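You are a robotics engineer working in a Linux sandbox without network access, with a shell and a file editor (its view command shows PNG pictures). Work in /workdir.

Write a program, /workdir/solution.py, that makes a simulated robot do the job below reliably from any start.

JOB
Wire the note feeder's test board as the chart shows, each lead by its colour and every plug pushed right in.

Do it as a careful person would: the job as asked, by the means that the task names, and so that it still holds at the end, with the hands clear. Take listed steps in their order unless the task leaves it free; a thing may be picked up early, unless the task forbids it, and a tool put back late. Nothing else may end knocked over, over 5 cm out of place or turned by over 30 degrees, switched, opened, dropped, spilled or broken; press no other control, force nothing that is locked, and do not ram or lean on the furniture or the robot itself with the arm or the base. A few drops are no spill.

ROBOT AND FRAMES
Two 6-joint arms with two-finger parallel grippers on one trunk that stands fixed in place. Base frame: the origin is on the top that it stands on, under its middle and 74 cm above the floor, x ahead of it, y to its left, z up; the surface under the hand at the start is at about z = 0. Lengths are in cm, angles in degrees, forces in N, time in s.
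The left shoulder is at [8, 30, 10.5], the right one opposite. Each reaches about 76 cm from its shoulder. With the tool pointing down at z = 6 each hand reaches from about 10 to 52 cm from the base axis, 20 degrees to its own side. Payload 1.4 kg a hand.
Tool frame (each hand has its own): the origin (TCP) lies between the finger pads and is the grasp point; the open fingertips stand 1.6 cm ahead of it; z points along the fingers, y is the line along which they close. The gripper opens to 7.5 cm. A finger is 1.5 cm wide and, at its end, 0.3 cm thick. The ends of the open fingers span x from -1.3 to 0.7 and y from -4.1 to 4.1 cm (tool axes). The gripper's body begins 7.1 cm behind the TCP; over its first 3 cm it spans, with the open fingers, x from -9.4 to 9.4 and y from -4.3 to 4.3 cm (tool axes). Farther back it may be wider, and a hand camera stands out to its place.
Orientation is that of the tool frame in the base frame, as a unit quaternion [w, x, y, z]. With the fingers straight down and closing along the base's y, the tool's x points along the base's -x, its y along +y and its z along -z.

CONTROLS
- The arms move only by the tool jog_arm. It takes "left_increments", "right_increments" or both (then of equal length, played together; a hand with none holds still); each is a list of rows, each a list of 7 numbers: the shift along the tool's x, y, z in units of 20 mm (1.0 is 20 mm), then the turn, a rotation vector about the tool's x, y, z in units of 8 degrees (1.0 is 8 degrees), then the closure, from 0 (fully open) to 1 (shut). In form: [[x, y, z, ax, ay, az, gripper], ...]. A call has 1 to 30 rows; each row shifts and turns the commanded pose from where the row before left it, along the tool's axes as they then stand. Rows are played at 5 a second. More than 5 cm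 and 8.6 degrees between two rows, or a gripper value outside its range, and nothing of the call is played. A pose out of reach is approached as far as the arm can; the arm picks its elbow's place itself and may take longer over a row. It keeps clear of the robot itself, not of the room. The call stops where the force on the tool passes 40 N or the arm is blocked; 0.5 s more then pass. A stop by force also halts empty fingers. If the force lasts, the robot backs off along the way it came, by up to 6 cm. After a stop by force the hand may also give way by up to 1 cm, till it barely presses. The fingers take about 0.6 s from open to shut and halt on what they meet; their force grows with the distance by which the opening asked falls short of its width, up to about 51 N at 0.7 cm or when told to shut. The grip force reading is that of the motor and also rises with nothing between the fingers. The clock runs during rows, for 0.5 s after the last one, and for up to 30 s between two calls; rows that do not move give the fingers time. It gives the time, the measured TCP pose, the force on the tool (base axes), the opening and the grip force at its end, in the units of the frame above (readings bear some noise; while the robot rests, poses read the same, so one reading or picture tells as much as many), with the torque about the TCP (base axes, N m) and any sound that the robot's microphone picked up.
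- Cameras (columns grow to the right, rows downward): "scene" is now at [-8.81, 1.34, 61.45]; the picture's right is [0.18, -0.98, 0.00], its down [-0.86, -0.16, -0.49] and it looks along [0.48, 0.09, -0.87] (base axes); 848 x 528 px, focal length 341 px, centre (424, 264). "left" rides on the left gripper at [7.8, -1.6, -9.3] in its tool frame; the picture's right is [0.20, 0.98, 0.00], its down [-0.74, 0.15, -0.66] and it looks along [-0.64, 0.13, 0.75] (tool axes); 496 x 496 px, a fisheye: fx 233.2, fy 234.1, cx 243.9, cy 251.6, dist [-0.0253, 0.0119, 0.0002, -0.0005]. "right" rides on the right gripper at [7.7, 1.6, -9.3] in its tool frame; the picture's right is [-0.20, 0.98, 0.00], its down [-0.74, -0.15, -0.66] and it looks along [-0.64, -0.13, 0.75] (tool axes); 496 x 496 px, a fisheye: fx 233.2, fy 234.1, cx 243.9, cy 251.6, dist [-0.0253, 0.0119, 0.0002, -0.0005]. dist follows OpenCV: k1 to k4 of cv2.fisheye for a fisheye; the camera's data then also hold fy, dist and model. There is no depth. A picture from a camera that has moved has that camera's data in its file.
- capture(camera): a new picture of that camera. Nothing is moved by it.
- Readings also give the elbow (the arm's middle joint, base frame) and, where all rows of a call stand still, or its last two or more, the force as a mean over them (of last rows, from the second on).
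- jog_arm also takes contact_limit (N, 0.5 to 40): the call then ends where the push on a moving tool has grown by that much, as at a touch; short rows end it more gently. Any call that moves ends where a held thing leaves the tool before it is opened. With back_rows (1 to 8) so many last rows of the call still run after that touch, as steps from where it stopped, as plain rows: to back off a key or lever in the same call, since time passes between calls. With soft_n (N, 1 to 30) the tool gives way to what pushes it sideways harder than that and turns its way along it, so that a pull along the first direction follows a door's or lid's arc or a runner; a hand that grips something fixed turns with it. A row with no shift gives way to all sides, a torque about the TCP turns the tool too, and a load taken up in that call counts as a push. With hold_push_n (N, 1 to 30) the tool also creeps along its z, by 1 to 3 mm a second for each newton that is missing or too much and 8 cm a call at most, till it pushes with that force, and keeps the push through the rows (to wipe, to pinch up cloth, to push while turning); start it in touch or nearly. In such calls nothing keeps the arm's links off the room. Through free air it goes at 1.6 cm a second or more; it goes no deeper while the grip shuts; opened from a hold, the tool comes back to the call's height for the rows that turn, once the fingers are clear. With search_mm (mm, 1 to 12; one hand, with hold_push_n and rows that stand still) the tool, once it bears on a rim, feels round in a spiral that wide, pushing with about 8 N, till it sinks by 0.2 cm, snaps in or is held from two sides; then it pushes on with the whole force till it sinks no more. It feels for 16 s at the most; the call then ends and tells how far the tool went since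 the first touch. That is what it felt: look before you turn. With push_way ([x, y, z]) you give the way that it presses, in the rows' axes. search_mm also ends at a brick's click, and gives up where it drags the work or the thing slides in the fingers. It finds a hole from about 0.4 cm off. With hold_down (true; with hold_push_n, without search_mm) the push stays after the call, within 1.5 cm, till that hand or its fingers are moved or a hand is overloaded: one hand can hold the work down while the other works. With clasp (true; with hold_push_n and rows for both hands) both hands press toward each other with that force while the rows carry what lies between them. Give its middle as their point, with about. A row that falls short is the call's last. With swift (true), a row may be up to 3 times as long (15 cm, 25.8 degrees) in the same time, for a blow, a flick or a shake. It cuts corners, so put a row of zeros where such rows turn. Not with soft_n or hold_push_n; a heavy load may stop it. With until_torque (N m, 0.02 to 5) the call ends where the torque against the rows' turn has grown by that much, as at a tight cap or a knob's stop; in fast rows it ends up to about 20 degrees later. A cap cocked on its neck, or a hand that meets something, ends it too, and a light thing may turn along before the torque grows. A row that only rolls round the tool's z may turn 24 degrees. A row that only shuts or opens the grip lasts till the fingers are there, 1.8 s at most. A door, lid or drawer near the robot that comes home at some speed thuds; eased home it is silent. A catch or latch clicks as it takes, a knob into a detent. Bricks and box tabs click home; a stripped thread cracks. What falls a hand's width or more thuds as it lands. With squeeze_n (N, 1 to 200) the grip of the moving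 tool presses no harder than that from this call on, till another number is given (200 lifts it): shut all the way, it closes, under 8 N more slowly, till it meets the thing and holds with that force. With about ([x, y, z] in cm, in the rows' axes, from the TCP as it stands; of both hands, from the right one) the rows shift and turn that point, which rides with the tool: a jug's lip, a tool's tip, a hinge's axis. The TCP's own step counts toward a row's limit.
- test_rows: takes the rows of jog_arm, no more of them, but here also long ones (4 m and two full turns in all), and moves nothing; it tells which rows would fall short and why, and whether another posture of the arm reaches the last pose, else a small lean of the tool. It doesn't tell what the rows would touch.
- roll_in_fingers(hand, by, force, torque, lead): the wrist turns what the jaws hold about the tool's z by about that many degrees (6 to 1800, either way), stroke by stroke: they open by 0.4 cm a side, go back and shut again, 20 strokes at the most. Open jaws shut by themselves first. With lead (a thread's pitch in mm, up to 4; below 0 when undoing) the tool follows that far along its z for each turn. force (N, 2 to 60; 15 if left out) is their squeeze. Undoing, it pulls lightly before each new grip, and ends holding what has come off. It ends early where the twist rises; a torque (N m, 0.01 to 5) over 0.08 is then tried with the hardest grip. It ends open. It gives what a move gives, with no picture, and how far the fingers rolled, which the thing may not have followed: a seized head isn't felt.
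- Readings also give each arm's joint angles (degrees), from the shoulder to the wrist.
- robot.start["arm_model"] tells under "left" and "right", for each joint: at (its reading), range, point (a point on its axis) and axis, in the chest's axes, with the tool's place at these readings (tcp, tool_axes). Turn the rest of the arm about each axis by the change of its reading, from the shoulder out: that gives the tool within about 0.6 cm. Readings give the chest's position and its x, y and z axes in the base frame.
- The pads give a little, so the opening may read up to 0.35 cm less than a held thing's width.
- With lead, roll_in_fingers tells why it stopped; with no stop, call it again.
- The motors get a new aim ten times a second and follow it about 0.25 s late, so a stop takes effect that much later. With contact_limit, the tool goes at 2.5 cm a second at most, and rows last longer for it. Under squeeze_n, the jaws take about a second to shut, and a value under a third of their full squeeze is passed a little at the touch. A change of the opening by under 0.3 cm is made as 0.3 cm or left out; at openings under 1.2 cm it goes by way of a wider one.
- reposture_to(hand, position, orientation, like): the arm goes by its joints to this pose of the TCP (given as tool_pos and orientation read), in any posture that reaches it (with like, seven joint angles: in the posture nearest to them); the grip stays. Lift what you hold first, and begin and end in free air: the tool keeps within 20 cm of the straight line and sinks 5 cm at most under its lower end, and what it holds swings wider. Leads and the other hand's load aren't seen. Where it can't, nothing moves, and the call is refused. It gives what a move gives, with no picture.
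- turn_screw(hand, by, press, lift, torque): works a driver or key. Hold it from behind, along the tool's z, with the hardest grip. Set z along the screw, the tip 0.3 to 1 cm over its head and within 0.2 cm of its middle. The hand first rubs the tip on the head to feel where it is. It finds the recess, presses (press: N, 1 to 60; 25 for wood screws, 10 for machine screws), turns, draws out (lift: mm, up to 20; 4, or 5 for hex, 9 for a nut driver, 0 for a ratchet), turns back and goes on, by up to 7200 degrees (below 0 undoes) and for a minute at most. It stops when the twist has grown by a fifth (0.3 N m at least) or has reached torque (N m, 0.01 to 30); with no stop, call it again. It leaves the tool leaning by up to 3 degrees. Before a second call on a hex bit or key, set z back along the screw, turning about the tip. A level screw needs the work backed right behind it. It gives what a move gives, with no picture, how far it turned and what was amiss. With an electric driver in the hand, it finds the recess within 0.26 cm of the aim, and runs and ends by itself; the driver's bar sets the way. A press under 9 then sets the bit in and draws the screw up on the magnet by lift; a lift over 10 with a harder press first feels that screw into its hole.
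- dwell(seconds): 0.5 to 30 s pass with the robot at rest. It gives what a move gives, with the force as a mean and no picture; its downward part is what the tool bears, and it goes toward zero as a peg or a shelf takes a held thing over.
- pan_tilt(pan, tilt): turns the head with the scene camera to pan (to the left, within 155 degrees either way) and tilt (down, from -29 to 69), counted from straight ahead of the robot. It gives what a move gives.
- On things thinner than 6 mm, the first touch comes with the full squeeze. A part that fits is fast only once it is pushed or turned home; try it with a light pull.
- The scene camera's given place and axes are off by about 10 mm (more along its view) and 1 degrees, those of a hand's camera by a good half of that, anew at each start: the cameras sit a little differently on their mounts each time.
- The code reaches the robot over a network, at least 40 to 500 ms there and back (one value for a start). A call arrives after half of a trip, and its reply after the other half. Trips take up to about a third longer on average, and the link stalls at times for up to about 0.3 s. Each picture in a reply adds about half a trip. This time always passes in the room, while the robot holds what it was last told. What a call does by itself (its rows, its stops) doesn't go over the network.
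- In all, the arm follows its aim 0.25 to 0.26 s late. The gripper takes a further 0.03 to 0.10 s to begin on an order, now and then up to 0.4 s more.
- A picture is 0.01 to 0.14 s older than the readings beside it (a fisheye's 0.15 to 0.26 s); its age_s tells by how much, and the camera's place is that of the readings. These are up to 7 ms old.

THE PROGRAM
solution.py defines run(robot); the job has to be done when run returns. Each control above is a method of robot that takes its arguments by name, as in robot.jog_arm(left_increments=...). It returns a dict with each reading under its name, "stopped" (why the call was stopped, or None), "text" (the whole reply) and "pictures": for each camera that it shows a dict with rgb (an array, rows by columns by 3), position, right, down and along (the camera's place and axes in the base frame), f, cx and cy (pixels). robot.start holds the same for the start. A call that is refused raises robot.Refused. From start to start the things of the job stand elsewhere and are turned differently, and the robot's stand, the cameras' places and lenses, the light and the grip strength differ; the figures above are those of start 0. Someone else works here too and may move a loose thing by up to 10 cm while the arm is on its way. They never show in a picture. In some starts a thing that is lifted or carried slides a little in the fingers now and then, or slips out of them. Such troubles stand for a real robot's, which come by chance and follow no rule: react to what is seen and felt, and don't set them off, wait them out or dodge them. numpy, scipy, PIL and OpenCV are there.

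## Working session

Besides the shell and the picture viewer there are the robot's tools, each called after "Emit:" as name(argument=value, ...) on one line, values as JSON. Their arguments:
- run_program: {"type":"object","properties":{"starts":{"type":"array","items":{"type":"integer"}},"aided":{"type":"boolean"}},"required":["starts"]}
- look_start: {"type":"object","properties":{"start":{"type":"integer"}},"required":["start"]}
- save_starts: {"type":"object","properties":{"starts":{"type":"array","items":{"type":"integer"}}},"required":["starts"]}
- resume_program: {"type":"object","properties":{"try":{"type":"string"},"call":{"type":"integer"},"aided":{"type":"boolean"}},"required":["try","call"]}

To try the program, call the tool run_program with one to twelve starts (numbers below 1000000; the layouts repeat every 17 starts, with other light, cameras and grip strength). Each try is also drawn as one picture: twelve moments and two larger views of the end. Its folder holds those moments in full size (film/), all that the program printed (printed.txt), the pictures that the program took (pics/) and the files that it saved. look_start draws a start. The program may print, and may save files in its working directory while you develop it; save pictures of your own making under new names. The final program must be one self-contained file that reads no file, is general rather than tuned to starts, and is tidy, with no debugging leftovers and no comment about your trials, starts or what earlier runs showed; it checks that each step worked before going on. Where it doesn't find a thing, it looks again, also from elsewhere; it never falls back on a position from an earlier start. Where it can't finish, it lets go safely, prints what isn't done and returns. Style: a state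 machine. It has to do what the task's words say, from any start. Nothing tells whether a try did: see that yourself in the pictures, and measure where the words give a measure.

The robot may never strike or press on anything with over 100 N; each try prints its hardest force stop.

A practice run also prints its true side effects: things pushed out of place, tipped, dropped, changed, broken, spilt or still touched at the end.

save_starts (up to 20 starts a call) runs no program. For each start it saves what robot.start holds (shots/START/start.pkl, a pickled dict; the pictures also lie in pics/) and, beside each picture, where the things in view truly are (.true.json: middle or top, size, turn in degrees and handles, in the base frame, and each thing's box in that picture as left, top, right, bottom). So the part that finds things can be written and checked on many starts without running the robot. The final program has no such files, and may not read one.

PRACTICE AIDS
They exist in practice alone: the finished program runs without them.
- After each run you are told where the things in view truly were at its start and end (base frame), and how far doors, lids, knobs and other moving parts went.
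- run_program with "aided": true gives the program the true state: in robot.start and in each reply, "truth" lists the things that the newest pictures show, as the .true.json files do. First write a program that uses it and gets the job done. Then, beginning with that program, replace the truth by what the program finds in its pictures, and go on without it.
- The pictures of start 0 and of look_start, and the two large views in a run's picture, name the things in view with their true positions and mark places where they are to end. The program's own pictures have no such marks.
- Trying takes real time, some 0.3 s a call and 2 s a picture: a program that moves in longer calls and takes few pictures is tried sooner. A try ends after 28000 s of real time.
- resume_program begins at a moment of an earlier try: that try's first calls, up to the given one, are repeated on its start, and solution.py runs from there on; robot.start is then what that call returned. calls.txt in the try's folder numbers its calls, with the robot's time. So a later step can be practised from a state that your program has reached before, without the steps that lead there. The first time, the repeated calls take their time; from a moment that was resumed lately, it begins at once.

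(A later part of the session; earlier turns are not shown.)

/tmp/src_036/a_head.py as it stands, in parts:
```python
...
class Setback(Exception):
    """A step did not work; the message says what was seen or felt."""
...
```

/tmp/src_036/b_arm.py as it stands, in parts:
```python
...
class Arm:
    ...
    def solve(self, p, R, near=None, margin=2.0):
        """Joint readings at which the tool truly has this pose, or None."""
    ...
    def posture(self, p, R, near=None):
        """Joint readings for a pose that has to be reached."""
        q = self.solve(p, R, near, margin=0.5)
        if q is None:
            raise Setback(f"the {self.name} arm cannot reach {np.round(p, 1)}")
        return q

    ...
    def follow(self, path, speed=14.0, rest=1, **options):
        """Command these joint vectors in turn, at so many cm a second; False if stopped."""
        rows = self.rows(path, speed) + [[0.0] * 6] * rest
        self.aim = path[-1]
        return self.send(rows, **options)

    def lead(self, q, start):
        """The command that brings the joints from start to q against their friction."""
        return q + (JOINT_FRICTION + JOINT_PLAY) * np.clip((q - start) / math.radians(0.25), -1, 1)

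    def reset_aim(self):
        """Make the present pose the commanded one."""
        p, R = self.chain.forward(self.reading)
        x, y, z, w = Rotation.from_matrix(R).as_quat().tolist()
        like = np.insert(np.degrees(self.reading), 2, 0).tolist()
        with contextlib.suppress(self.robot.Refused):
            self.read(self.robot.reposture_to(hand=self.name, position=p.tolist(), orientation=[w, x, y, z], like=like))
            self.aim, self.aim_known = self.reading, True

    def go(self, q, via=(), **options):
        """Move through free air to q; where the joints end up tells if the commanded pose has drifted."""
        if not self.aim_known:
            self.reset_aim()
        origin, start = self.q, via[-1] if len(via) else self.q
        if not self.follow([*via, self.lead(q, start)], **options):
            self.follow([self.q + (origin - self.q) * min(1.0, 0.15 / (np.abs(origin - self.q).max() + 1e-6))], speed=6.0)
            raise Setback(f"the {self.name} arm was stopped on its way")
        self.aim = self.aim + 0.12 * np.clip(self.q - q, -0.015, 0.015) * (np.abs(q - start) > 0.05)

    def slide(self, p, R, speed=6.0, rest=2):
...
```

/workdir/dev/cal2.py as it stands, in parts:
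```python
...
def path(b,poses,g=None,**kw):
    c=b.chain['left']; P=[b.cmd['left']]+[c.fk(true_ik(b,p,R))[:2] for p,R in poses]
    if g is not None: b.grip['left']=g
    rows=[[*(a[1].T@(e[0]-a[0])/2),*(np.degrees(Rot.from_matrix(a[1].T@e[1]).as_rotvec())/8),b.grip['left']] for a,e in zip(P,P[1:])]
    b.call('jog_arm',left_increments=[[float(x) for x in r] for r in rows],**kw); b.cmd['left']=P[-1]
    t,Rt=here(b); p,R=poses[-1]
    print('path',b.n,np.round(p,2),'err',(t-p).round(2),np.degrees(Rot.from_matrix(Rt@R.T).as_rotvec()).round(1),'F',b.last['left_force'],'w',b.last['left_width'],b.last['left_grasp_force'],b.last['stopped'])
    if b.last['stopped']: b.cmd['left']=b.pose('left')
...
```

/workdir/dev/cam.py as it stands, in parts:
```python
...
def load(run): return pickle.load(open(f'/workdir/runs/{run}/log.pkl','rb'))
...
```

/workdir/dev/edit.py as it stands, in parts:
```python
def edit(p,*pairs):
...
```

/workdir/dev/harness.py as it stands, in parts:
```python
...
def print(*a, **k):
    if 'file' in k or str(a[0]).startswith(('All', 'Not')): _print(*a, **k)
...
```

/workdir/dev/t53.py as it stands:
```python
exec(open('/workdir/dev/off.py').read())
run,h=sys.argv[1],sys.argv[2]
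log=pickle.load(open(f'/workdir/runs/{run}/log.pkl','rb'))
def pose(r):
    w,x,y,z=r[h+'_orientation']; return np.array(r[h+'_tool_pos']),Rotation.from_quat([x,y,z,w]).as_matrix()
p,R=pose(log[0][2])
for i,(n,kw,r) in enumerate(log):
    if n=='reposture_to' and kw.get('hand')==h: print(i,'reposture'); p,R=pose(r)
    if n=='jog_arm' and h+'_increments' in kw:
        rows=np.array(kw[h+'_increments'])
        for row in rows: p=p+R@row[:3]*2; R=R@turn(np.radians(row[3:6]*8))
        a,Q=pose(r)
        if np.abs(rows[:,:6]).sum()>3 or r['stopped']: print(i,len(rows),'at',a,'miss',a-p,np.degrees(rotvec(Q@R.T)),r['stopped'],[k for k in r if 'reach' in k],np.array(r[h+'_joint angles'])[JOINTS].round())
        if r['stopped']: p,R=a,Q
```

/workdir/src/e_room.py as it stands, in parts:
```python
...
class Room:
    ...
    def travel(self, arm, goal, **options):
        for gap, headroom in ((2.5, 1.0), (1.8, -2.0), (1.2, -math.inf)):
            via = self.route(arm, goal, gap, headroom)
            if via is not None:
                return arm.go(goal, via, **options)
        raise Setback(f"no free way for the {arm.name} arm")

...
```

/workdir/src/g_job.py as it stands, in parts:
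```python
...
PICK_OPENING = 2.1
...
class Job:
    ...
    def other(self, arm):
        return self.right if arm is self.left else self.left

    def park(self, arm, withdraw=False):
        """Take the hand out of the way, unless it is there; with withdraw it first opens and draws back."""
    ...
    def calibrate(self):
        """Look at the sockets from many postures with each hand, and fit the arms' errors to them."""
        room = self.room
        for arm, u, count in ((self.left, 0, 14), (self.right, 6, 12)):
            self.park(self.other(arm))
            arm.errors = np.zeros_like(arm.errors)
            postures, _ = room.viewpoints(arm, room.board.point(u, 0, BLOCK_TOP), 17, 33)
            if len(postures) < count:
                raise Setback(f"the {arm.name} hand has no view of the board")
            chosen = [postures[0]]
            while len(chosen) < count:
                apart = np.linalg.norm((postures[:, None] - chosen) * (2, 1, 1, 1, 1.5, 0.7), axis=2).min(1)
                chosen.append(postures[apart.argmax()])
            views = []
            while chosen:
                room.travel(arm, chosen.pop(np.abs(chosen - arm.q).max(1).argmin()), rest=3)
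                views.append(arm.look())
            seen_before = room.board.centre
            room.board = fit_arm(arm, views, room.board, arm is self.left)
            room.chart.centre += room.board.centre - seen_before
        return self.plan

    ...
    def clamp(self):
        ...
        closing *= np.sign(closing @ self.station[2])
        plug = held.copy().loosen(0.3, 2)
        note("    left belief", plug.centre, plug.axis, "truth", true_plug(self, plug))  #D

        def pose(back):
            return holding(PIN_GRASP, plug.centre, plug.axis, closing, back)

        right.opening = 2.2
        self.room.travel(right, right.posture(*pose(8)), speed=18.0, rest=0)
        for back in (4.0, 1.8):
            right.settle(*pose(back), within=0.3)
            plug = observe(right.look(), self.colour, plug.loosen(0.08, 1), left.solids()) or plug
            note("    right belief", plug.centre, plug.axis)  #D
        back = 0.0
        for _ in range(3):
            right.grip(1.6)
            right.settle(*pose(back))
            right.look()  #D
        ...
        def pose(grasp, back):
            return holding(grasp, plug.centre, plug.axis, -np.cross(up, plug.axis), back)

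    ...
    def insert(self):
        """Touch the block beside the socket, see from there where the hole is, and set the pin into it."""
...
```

```bash
cd /workdir/dev; python3 t53.py 036_start208 left | awk '$1>=100 && $1<=240' | cut -c1-200; cat ../runs/036_start208/printed.txt | tail -8; ls ../runs/036_start208/film; python3 - <<'E'
import pickle,numpy as np
np.set_printoptions(suppress=True,precision=2,linewidth=170)
log=pickle.load(open('/workdir/runs/036_start208/log.pkl','rb'))
print(np.array(log[118][1]['left_increments'])); print({k:v for k,v in log[118][2].items() if k not in('truth','pictures')})
E
```

```text
100 26 at [28.82  8.99 26.43] miss [-0.05 -0.02 -0.13] [ 0.55  0.16 -0.11] None [] [ 36. -38. 124.  37.  93. 108.]
102 14 at [30.53 11.76 22.09] miss [-0.06  0.12  0.39] [-0.04 -0.78  0.11] None [] [  3. -18. 134.  20.  26.  80.]
117 13 at [ 44.74 -11.45  28.57] miss [-0.16  0.23  0.49] [-1.09  0.13  0.01] None [] [42. 26. 58. 38. 87. 65.]
118 14 at [43.45 -9.71 56.8 ] miss [ 0.7  -0.74 -1.46] [1.66 1.75 0.24] stopped in row 14 (left hand): the arm was blocked; the commanded pose is now the measured one [] [41. 22. 42.  8. 85. 70.]
119 9 at [ 45.25 -11.45  49.36] miss [-0.18  0.23  1.  ] [-1.46 -1.   -0.18] None [] [41. 23. 46. 16. 85. 69.]
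122 9 at [ 44.73 -11.39  28.65] miss [0.03 0.14 1.38] [-1.77 -1.21  0.15] None [] [42. 26. 59. 37. 87. 65.]
123 14 at [43.47 -9.61 56.54] miss [ 0.77 -0.75 -1.7 ] [1.61 1.44 0.42] stopped in row 14 (left hand): the arm was blocked; the commanded pose is now the measured one [] [41. 21. 44.  7. 85. 70.]
124 9 at [ 45.01 -11.04  49.78] miss [-0.35  0.48  1.25] [-1.25 -1.21 -0.07] None [] [41. 22. 48. 15. 85. 69.]
127 30 at [55.1  39.05 34.58] miss [ 0.34 -0.33 -0.02] [-0.27 -0.38 -1.18] None [] [-16.  15.  58.  53.  87.  86.]
128 25 at [35.63 58.86 11.36] miss [-0.03 -0.06  0.2 ] [ 0.38 -0.38  0.03] None [] [-50.  23.  80.  70.  90.  98.]
129 8 at [35.33 59.14  4.45] miss [ 0.48 -0.27  0.39] [-0.03 -1.    0.09] None [] [-50.  25.  93.  55.  91.  98.]
131 4 at [35.42 58.95  7.88] miss [ 0.12 -0.15 -1.14] [-1.04  0.58  0.05] None [] [-50.  24.  86.  64.  91.  98.]
132 8 at [30.65 60.23 15.  ] miss [ 0.48  0.1  -0.54] [-0.38  0.34 -0.16] None [] [-68.  18.  87.  71.  62.  95.]
134 8 at [37.48 51.84 11.54] miss [ 0.33 -0.01  0.3 ] [-0.03 -1.04  0.76] None [] [-52.  26.  83.  76.  64.  89.]
136 8 at [38.6  62.4   6.67] miss [ 0.41 -0.58  0.37] [-0.34 -0.96 -0.73] None [] [-52.  29.  84.  57.  84. 113.]
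145 4 at [38.62 62.58  5.74] miss [ 0.25 -0.27 -1.15] [-1.15  0.56  0.28] None [] [-52.  31.  84.  56.  84. 112.]
148 11 at [46.84 50.26 26.72] miss [ 0.3   0.21 -0.64] [-1.55 -0.    0.41] None [] [-32.  18.  58.  67.  87.  62.]
149 15 at [46.92 50.64 56.12] miss [ 0.63  0.63 -1.39] [-1.48  1.78  0.26] None [] [-35.   6.  52.  25.  82.  69.]
150 30 at [18.58 -2.64 56.91] miss [ 0.49 -0.02  0.05] [-0.22  0.2   0.78] None [] [57. -4. 44. 52. 78. 66.]
152 30 at [24.2   5.59 20.93] miss [ 0.18 -0.54  0.56] [-1.71 -0.87 -0.12] None [] [46. -2. 88. 76. 89. 59.]
153 13 at [34.94  3.47 22.91] miss [ 0.1  -0.27 -0.29] [ 0.77  0.45 -0.71] None [] [ 43. -19. 120.  25. 106. 110.]
173 4 at [31.66  4.8  26.23] miss [ 0.44 -0.19 -0.51] [ 0.35  0.03 -0.3 ] None [] [ 47. -25. 117.  36. 108. 113.]
174 5 at [32.4   6.45 25.8 ] miss [ 0.18 -0.1   0.09] [-0.23  0.17  0.15] None [] [ 31. -28. 124.  26.  82. 101.]
176 9 at [34.2   8.43 21.19] miss [-0.15 -0.1   0.05] [0.07 0.31 0.34] None [] [  9.  -4. 128.   7.  24.  84.]
190 13 at [18.87 -2.4  25.67] miss [ 0.35 -0.32 -0.75] [0.17 0.6  0.48] None [] [61.  3. 74. 76. 88. 60.]
191 15 at [18.72 -2.58 57.31] miss [ 0.23 -0.15 -0.22] [ 0.51 -0.26  0.41] None [] [57. -4. 44. 51. 78. 66.]
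192 30 at [41.76 54.98 56.93] miss [-0.21 -0.27  0.03] [-0.73 -0.21 -0.86] None [] [-41.   7.  41.  35.  84.  42.]
193 13 at [34.   65.64 56.55] miss [ 0.16 -0.26 -0.2 ] [-0.7  -0.46 -0.62] None [] [-57.   9.  42.  32.  86.  38.]
194 30 at [33.86 55.59 20.42] miss [0.19 0.04 0.31] [ 0.37 -0.9  -0.39] None [] [-47.  19.  64.  81.  90.  41.]
195 5 at [34.53 47.84 13.97] miss [ 0.24 -0.17 -0.48] [-0.92  0.54 -0.41] None [] [-24.  -0. 104.  56. 120.  61.]
196 9 at [35.24 38.1  13.28] miss [ 0.66 -0.05 -0.25] [-0.61 -0.49 -0.09] None [] [ -6.  -2. 106.  66. 122.  82.]
199 16 at [35.29 38.9   9.38] miss [0.77 0.06 1.26] [ 0.25 -2.3  -0.16] None [] [ -8.  -2. 114.  56. 122.  79.]
201 18 at [35.08 38.18  9.33] miss [0.7  0.05 1.32] [ 0.48 -2.3  -0.08] None [] [ -6.  -2. 115.  56. 121.  81.]
203 18 at [35.21 38.35  9.34] miss [0.78 0.24 1.33] [ 0.48 -2.45 -0.13] None [] [ -7.  -2. 115.  56. 121.  80.]
205 18 at [35.15 37.95  8.9 ] miss [0.73 0.09 0.89] [ 0.01 -2.31  0.07] None [] [ -6.  -2. 115.  56. 121.  81.]
214 20 at [35.16 38.08  7.96] miss [0.78 0.18 0.98] [ 0.58 -2.28  0.4 ] None [] [ -6.  -1. 117.  54. 121.  81.]
226 20 at [35.13 38.11  7.79] miss [0.8  0.11 0.95] [ 0.5  -2.16  0.26] None [] [ -6.  -1. 117.  53. 121.  81.]
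228 4 at [35.31 35.79 11.03] miss [ 0.27 -0.03 -0.67] [-0.67  0.82 -0.15] None [] [ -2.  -1. 110.  64. 121.  85.]
231 7 at [36.   36.04 24.34] miss [ 0.32 -0.03 -0.54] [-0.57  0.46 -0.15] None [] [ -2.  -4.  83.  83. 122.  86.]
232 20 at [29.12 66.74  8.26] miss [ 0.09 -0.07  0.4 ] [-0.02 -0.12  0.52] None [] [-72.  38.  71.  69.  65.  59.]
234 7 at [26.68 69.87 17.1 ] miss [ 0.39 -0.14 -0.54] [-1.23 -0.47 -0.59] None [] [-75.  22.  76.  61.  69.  80.]
236 14 at [32.88 59.56  6.82] miss [ 0.38 -0.05  0.72] [-0.13 -1.22  0.62] None [] [-48.  24.  87.  54.  94.  23.]
All eight plugs are in.
00_0s.png
01_44s.png
02_83s.png
03_153s.png
04_224s.png
05_359s.png
06_497s.png
07_720s.png
08_847s.png
09_1050s.png
10_1228s.png
11_1485s.png
[[-0.51 -1.03 -0.39  0.5  -0.22 -0.05  1.  ]
 [-0.51 -1.06 -0.38  0.5  -0.22 -0.04  1.  ]
 [-0.51 -1.08 -0.37  0.5  -0.21 -0.04  1.  ]
 [-0.51 -1.1  -0.36  0.5  -0.21 -0.03  1.  ]
 [-0.5  -1.12 -0.35  0.51 -0.21 -0.03  1.  ]
 [-0.5  -1.15 -0.34  0.51 -0.2  -0.03  1.  ]
 [-0.49 -1.17 -0.32  0.51 -0.2  -0.02  1.  ]
 [-0.49 -1.19 -0.31  0.51 -0.19 -0.02  1.  ]
 [-0.48 -1.2  -0.29  0.51 -0.19 -0.02  1.  ]
 [-0.48 -1.22 -0.27  0.51 -0.18 -0.01  1.  ]
 [-0.47 -1.24 -0.25  0.51 -0.18 -0.01  1.  ]
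 [-0.46 -1.26 -0.23  0.52 -0.17 -0.01  1.  ]
 [ 0.    0.    0.    0.    0.    0.    1.  ]
 [ 0.    0.    0.    0.    0.    0.    1.  ]]
{'stopped': 'stopped in row 14 (left hand): the arm was blocked; the commanded pose is now the measured one', 'time': 213.2, 'left_tool_pos': [43.45, -9.71, 56.8], 'left_orientation': [-0.436, 0.114, -0.58, 0.678], 'left_force': [-1.3, 0.3, 0.0], 'left_mean force': [1.35, -1.66, 1.34], 'left_ft_torque': [0.0, 0.0, 0.0], 'left_width': 1.12, 'left_grasp_force': 54.0, 'left_joint angles': [40.8, 22.1, 0.0, 41.8, 8.4, 84.9, 70.0], 'left_elbow': [15.01, 22.2, 34.99], 'right_tool_pos': [35.49, -29.8, 17.81], 'right_orientation': [0.062, 0.007, 0.998, 0.006], 'right_force': [0.1, 0.2, -0.2], 'right_mean force': [-2.23, 0.44, -1.91], 'right_ft_torque': [0.01, 0.01, 0.01], 'right_width': 2.4, 'right_grasp_force': 0.0, 'right_joint angles': [-0.1, 9.3, 0.0, 81.5, 82.0, 89.4, 0.8], 'right_elbow': [12.31, -30.0, 36.59], "left joints allow a turn about the tool's z of": [180.0, -40.0], 'chest position': [0.0, 0.01, 10.5], 'chest axes': [[1.0, 0.0, 0.0], [0.0, 1.0, 0.0], [0.0, 0.0, 1.0]], 'head pan, tilt': [25.0, 49.9], 'stops so far': 1, 'stopped in row 14 (left hand)': 'the arm was blocked; the commanded pose is now the measured one'}
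```

```bash
cd /workdir; python3 - <<'E'
import sys; sys.path.insert(0,'/workdir/dev'); from edit import edit
edit('b_arm.py',
("""        if not self.follow([*via, self.lead(q, start)], **options):
            self.follow([self.q + (origin - self.q) * min(1.0, 0.15 / (np.abs(origin - self.q).max() + 1e-6))], speed=6.0)
            raise Setback(f"the {self.name} arm was stopped on its way")
        self.aim = self.aim + 0.12 * np.clip(self.q - q, -0.015, 0.015) * (np.abs(q - start) > 0.05)
""",
"""        if self.follow([*via, self.lead(q, start)], **options):
            self.aim = self.aim + 0.12 * np.clip(self.q - q, -0.015, 0.015) * (np.abs(q - start) > 0.05)
        elif np.abs(self.q - q).max() > min(0.04, 0.15 * np.abs(origin - q).max()):
            back = origin - self.q
            self.follow([self.q + back * 0.15 / max(0.15, np.abs(back).max())], speed=6.0)
            raise Setback(f"the {self.name} arm was stopped on its way")
"""),
('''        """Make the present pose the commanded one."""''','''        """Make the present pose the commanded one, which drifts a little over many moves."""'''))
edit('g_job.py',
("""        self.park(self.other(arm))
        arm.opening = PICK_OPENING
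""","""        self.park(self.other(arm))
        for hand in (self.left, self.right):
            hand.reset_aim()
        arm.opening = PICK_OPENING
"""),
("""        self.room.travel(right, right.posture(*pose(8)), speed=18.0, rest=0)
""","""        far = next((back for back in (8, 6) if right.solve(*pose(back)) is not None), 4.5)
        self.room.travel(right, right.posture(*pose(far)), speed=18.0, rest=0)
"""))
E
bash dev/build.sh clean; python3 dev/lint.py; cat dev/harness.py; cat dev/plan1.py | head -60
```

```text
long 113 126
long 475 128
long 501 139
long 785 131
long 844 126
long 930 131
long 931 134
long 1453 130
long 1502 129


# ---- development harness
import pickle, time as _time, base64, zlib, traceback
class Logged:
    def __init__(s, robot):
        s._r = robot; s.start = robot.start; s.Refused = robot.Refused; s.log = []; s.n = 0; s.clock = 0; s.truth = []; s.keep('start', {}, robot.start)
    def keep(s, name, kw, r):
        s.last = r; s.clock = r.get('time', s.clock)
        for p in r.get('pictures', {}).values(): p['tag'] = s.n
        if r.get('pictures'): s.truth = r.get('truth', [])
        r = dict(r); r.pop('text', None)
        if r.get('stopped'): note('!! stopped', r['stopped'])
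        if any('reach' in k for k in r): note('!! reach', [k for k in r if 'reach' in k])
        if 'pictures' in r: r['pictures'] = {c: {k: v for k, v in p.items() if k != 'rgb'} for c, p in r['pictures'].items()}
        s.log.append((name, kw, r))
    def __getattr__(s, name):
        if name.startswith('__'): raise AttributeError(name)
        def call(**kw):
            r = getattr(s._r, name)(**kw); s.n += 1; s.keep(name, kw, r)
            return r
        return call
    def save(s): pickle.dump(s.log, open('log.pkl', 'wb')); pickle.dump(_fits, open('fits.pkl', 'wb')); pickle.dump(_states, open('states.pkl', 'wb'))
def truth(r, name): return [t for t in r.get('truth', []) if name in t['name']]
_notes = open('notes.txt', 'w'); _fits = []; _states = {}; _tb = {}
def note(*a):
    with np.printoptions(suppress=True, precision=2, linewidth=200): print(*[round(float(x), 2) if isinstance(x, (float, np.floating)) else x for x in a], file=_notes, flush=True)
def keep_fit(view, belief, fit, screens, colour, seen):
    _fits.append((view.tag, colour, view.p, view.R, belief.centre, belief.axis, belief.doubt.copy(), fit.centre, fit.axis, list(screens), seen))
def _true_board(job):
    for t in job.robot.truth:
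        if 'board' in t['name']: _tb['b'] = Board(*t['centre'][:2], t['yaw'])
    if 'b' not in _tb:
        for t in truth(job.robot.start, 'board'): _tb['b'] = Board(*t['centre'][:2], t['yaw'])
    return _tb.get('b')
def true_plug(job, plug):
    """belief minus truth, in the board's axes"""
    T = [np.array(t['centre']) for t in job.robot.truth if t['name'] == job.colour + ' plug']; B = _true_board(job)
    if not T or B is None: return None
    return min((job.room.board.local(plug.at(0.15)) - B.local(t) for t in T), key=np.linalg.norm)
def true_tip(job):
    T = [t for t in job.robot.truth if t['name'] == job.colour + ' plug']; B = _true_board(job)
    if not T or B is None: return None
    t = min(T, key=lambda t: math.dist(t['centre'], B.socket(job.socket)))
    return B.local(np.array(t['centre'])) - (*SOCKETS[job.socket], 7.2), t.get('tilt')
def _plain(x):
    if isinstance(x, Logged): return ('$robot',)
    if hasattr(x, '__self__') and isinstance(x.__self__, Job): return ('$method', x.__name__)
    if isinstance(x, (Arm, Chain, Board, Room, Plug, Job)): return ('$' + type(x).__name__, {k: _plain(v) for k, v in vars(x).items() if k != 'survey'})
    if isinstance(x, dict): return {k: _plain(v) for k, v in x.items()}
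    if isinstance(x, (list, tuple)): return type(x)(_plain(v) for v in x)
    return x
def _alive(x, robot):
    if isinstance(x, tuple) and x and isinstance(x[0], str) and x[0].startswith('$'):
        if x[0] == '$robot': return robot
        if x[0] == '$method': return x
        o = object.__new__(globals()[x[0][1:]]); vars(o).update({k: _alive(v, robot) for k, v in x[1].items()}); return o
    if isinstance(x, dict): return {k: _alive(v, robot) for k, v in x.items()}
    if isinstance(x, (list, tuple)): return type(x)(_alive(v, robot) for v in x)
    return x
class _Enough(Exception): pass
LIMIT = 99; RESUME = None
def checkpoint(job, state):
    _states[job.robot.n] = pickle.dumps((state.__name__, _plain(job)))
    if job.room and len(job.home) >= LIMIT: raise _Enough
def run(robot):
    r = Logged(robot)
    try:
        if RESUME:
            name, plain = pickle.loads(zlib.decompress(base64.b64decode(RESUME[min(RESUME, key=lambda t: abs(t - robot.start['time']))]))); job = _alive(plain, r); job.survey = getattr(job, name)
            if getattr(job, 'again', None): job.again = getattr(job, job.again[1])
            for k, v in DEFAULTS.items(): vars(job).setdefault(k, v)
            for a in (job.left, job.right): vars(a).setdefault('aim_known', True)
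            job.room.arms = (job.left, job.right)
            if MORE: globals()['LIMIT'] = len(job.home) + MORE
        else: job = Job(r)
        job.run()
    except _Enough: pass
    except Exception: note(traceback.format_exc()); raise
    finally: r.save()
DEFAULTS = {}; MORE = 0
def keep_cand(*a): pass
_print = print
def print(*a, **k):
    if 'file' in k or str(a[0]).startswith(('All', 'Not')): _print(*a, **k)
ONLY = None
def restrict(job):
    if ONLY:
        for c in job.todo[:job.todo.index(ONLY[0])]:
            for n in job.wiring[c]: job.room.seated[n] = c
        job.todo = [c for c in job.todo if c in ONLY]
"""offline planner test: python3 dev/plan1.py starts..."""
exec(open('/workdir/dev/off.py').read())
import time
WIRING={'red':['BATTERY +','SWITCH IN'],'yellow':['SWITCH OUT','BUTTON IN'],'blue':['MOTOR +','BUTTON OUT'],'black':['BATTERY -','MOTOR -']}
def setup(s):
    start=pickle.load(open(f'/workdir/shots/{s}/start.pkl','rb')); J=Job(Fake(start)); J.robot.Refused=KeyError
    T=json.load(open(f'/workdir/shots/{s}/pics/000_scene.true.json'))['things']
    b=[t for t in T if 'board' in t['name']][0]; B=Board(*b['centre'][:2],b['yaw'])
    C=Board(*B.point(0,CH)[:2],B.yaw)
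    J.room=Room(B,C,(J.left,J.right)); J.wiring=WIRING; J.T=T
    for a in (J.left,J.right):
        def go(q,via=(),a=a,**k):
            a.path=[a.q,*via,q]; a.q=a.reading=a.aim=q; a.all+=a.path
        a.go=go; a.opening=2.4; a.all=[]
    return J
CH=21.0
if __name__=='__main__':
  for s in sys.argv[1:]:
    J=setup(s); room=J.room; B=room.board; L,Rr=J.left,J.right
    print('start',s,B.centre[:2],B.yaw)
    J.todo=['black','black','yellow','yellow','red','red','blue','blue']
    while J.todo:
        J.colour=J.todo[0]; room.leash=room.anchor(J.colour); spot=J.trailing; J.trailing=None if room.leash is not None else B.point(-30 if J.colour=='blue' else 30,5); out=f'  {J.colour:6}'; t=time.time()
        try:
            L.load=None; Rr.load=None; J.park(Rr); L.load=top_grasp(-1,8)
            L.q=J.lifted(J.trailing if room.leash is None else spot,6)
            nxt=J.present()
            if nxt!=J.clamp: raise Setback('no station')
            ps=J.handover_poses(*J.station); out+=f' st {B.local(J.station[0]).round()} m '
            out+=' '.join(f'{a.chain.margin(a.solve(*p)):.0f}' for a,p in zip((L,L,Rr),ps))
            room.travel(Rr,Rr.posture(ps[2][0]-8*ps[2][1][:,2],ps[2][1])); out+=f' r{len(Rr.path)-2}'
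            L.load=REAR_GRASP.copy(); L.q=L.solve(*ps[1]); J.park(Rr); out+=f' r{len(Rr.path)-2}'
            out+=f' sl {room.cord_slack(L,L.q,L.load):.1f}'
            L.all=[]; J.approach(); path=np.vstack([np.linspace(a,b,20) for a,b in zip(L.all,L.all[1:])])
            out+=f' | {J.socket:10} side {(yaw_of(np.cross(UP,J.closing))-B.yaw+180)%360-180:.0f} via{len(L.path)-2} m{L.chain.margin(L.q):.0f}/{L.chain.margin(path).min():.0f} cord {room.cord_slack(L,path,L.load).min():.1f} gap {room.gap(L,path[:-19]).min():.1f} z{L.pose(path)[0][:,2].max():.0f} cam {room.headroom(L.camera_pose(path)[0]).min():.1f}'
            if J.trailing is not None: out+=f' spot {B.local(J.trailing)[:2].round()}'
            J.hole=B.socket(J.socket); room.seated[J.socket]=J.todo.pop(0); L.load=None; R0=L.pose()[1]; L.rise(23); J.sides_tried=[]; out+=f" views {len(room.viewpoints(L,J.hole,17,30,0.82)[0])}"; out+=f' rise {np.degrees(np.linalg.norm(rotvec(R0.T@L.pose()[1]))):.0f}'
        except Setback as e:
            out+=f' !! {e}'
            free=[n for n in WIRING[J.colour] if n not in room.seated]; room.seated[min(free,key=lambda n:SOCKETS[n][0]-SOCKETS[n][1])]=J.todo.pop(0)
        print(out,f'{time.time()-t:.1f}s')
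```

```bash
cd /workdir; awk 'length>120{print NR": "length": "$0}' solution.py; timeout 550 python3 dev/plan1.py 5 7 | cut -c1-200
```

```text
113: 126:     tip, waist, root = box((-0.55, 0.6), (0, 0.3), [1.55]), box((-3, 0.9), (0, 1.0), [-1.8]), box((-6, 1.2), (0, 2.8), [-5.6])
364: 123:             self.follow([np.where(np.abs(short) > np.radians([0.06, 0.06, 0.08, 0.12, 0.12, 0.4]), aim, self.aim)], rest=2)
475: 128:             return np.array([green, red - green, green - blue]) - np.float32(self.arm.cast if self.arm else 0).reshape(-1, 1, 1)
495: 123:             return ramp(not_green, -0.04, 0.03) * ramp(level, 4.65, 4.2) * ramp(np.hypot(rg - 0.12, gb - 0.17), 0.36, 0.22)
501: 139:             large = cv2.GaussianBlur(cv2.resize(self.rgb.astype(np.float32), None, fx=2, fy=2, interpolation=cv2.INTER_CUBIC), (0, 0), 1.0)
594: 123:             return np.concatenate([change / 8] + [board.socket(name) - view.hit(rings[name], BLOCK_TOP) for name in rings])
785: 131:         return next((at_height(self.board.socket(name), SEATED_TOP) for name, tint in self.seated.items() if tint == colour), None)
826: 123:         """By how much the cord of a plug in this grasp is neither taut nor wound round the fingers at these joint vectors.
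841: 123:         """Distance of the hand from all else at these joint vectors; other_hand is a search tree of that one's outline."""
844: 126:         return (gaps if other_hand is None else np.minimum(gaps, other_hand.query(points, distance_upper_bound=9)[0])).min(-1)
882: 122:             stops = arm.q + self.random.uniform(0, 1, (400, 1)) * (goal - arm.q) + self.random.normal(0, spread, (400, 6))
930: 131: # Points of the outline: place on the axis, radius, angle from the side toward the pin's end, whether the body's colour ends there.
931: 134: OUTLINE = np.array([(place, radius, angle if side else 180 - angle, coloured) for side in (0, 1) for place, radius, angle, coloured in
998: 121:     """The tool pose so far back from holding a plug as grasp at this centre and axis, with the pads closing that way."""
1067: 122:     for place, way, weight in zip(OUTLINE[:, 0], outline(view, mean[None])[1][0], seen * edge * (inside - outside + 0.5)):
1077: 121:         return view.sample(image, poses[:, None, :3] + np.linspace(first, last, 6)[:, None] * poses[:, None, 3:]).mean(1)
1392: 124:         options = [(cost + self.crowding(plug.at(-0.8), 2.5) + 2.5 * self.curls_back(plug) + self.chance(), arm, plug, *how)
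1395: 123:         if -2 < self.room.board.beyond(plugs[0].centre) < 2.5 and self.room.leash is not None and cost > 4 - self.chance():
1448: 121:         for spot in sorted(spots, key=lambda spot: self.crowding(spot, 8) + abs(math.dist(spot, self.left.base) - 36) / 3
1453: 130:                 if low is not None and high is not None and min(room.gap(arm, high) - 2.5, room.cord_slack(arm, high, load)) > -1:
1480: 122:         return min((at_height(hole, 0) + 23 * side * heading(board.yaw + angle) for angle in range(-30, 31, 5)), key=cost)
1502: 129:         for arm, (p, R), grasp, back, spare in zip(arms, self.handover_poses(*station), (None, REAR_GRASP, None), backs, spares):
1504: 121:             if near is None or far is None or self.room.gap(arm, near) < 2 or self.room.cord_slack(arm, near, grasp) < 0:
1622: 121:         """Bring the pin over its socket: from above the arches, or in low so that a loose end stays out on the table."""
start 5 [24.9 32.5] -94.0
  black  st [23.  4. 19.] m 42 24 20 r0 r0 sl inf | BATTERY -  side 4 via0 m18/3 cord inf gap 4.5 z53 cam inf spot [-30.   3.] views 32 rise 10 0.6s
  black  st [ 7.  7. 23.] m 29 20 26 r1 r2 sl 5.2 | MOTOR -    side -36 via1 m18/18 cord 1.8 gap 4.7 z23 cam inf views 25 rise 10 0.9s
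  yellow st [26.  7. 21.] m 47 23 23 r0 r0 sl inf | SWITCH OUT side -106 via1 m20/3 cord inf gap 3.5 z53 cam 7.5 spot [-29.   5.] views 33 rise 10 1.2s
  yellow st [ 5.  8. 25.] m 26 22 17 r2 r2 sl 2.9 | BUTTON IN  side -26 via1 m6/6 cord 2.8 gap 1.6 z25 cam 7.4 views 27 rise 30 5.5s
  red    st [24.  6. 21.] m 47 23 23 r0 r0 sl inf | BATTERY +  side -106 via0 m27/3 cord inf gap 3.4 z53 cam 3.1 spot [-33.  -3.] views 21 rise 0 0.5s
  red    st [ 8.  6. 22.] m 23 23 25 r1 r1 sl 2.3 | SWITCH IN  side -86 via1 m27/8 cord 0.7 gap 2.5 z23 cam 4.0 views 25 rise 0 1.4s
  blue   st [24.  5. 20.] m 46 24 22 r0 r0 sl inf | MOTOR +    side -76 via0 m31/4 cord inf gap 2.4 z53 cam 5.9 spot [34.  7.] views 27 rise 0 1.0s
  blue   st [23.  6. 25.] m 34 26 23 r0 r0 sl 4.3 | BUTTON OUT side -56 via1 m14/3 cord 3.9 gap 2.0 z25 cam 9.3 views 12 rise 20 1.9s
start 7 [32.3 32.4] -97.0
  black  st [27.  5. 20.] m 57 25 19 r0 r0 sl inf | BATTERY -  side 7 via0 m17/5 cord inf gap 4.5 z53 cam inf spot [-29.  -5.] views 97 rise 10 0.6s
  black  st [ 7.  5. 24.] m 34 22 28 r0 r0 sl 3.9 | MOTOR -    side -23 via1 m19/19 cord 1.6 gap 5.6 z25 cam inf views 40 rise 10 0.6s
  yellow st [25.  2. 20.] m 49 24 22 r0 r0 sl inf | SWITCH OUT side -33 via1 m35/4 cord inf gap 2.8 z53 cam 3.4 spot [-30.  -7.] views 39 rise 0 0.6s
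  yellow st [10.  3. 24.] m 36 22 30 r0 r0 sl 2.2 | BUTTON IN  side -23 via4 m15/8 cord 0.8 gap 2.1 z24 cam 8.2 views 29 rise 20 1.1s
  red    st [25.  3. 21.] m 48 26 24 r0 r0 sl inf | BATTERY +  side -103 via0 m33/8 cord inf gap 3.2 z53 cam 2.5 spot [-31.  -8.] views 39 rise 0 0.6s
  red    st [ 7.  5. 25.] m 34 25 13 r1 r1 sl 1.3 | SWITCH IN  side -93 via1 m33/12 cord -0.4 gap 2.3 z28 cam 3.1 views 33 rise 0 1.6s
  blue   st [26.  3. 20.] m 48 24 21 r0 r0 sl inf | MOTOR +    side -93 via0 m41/3 cord inf gap 2.9 z53 cam 2.5 spot [34.  1.] views 44 rise 0 0.8s
  blue   st [25.  3. 25.] m 39 24 25 r0 r0 sl 4.3 | BUTTON OUT side -73 via1 m32/12 cord 0.7 gap 3.8 z25 cam 6.5 views 28 rise 0 0.9s
```

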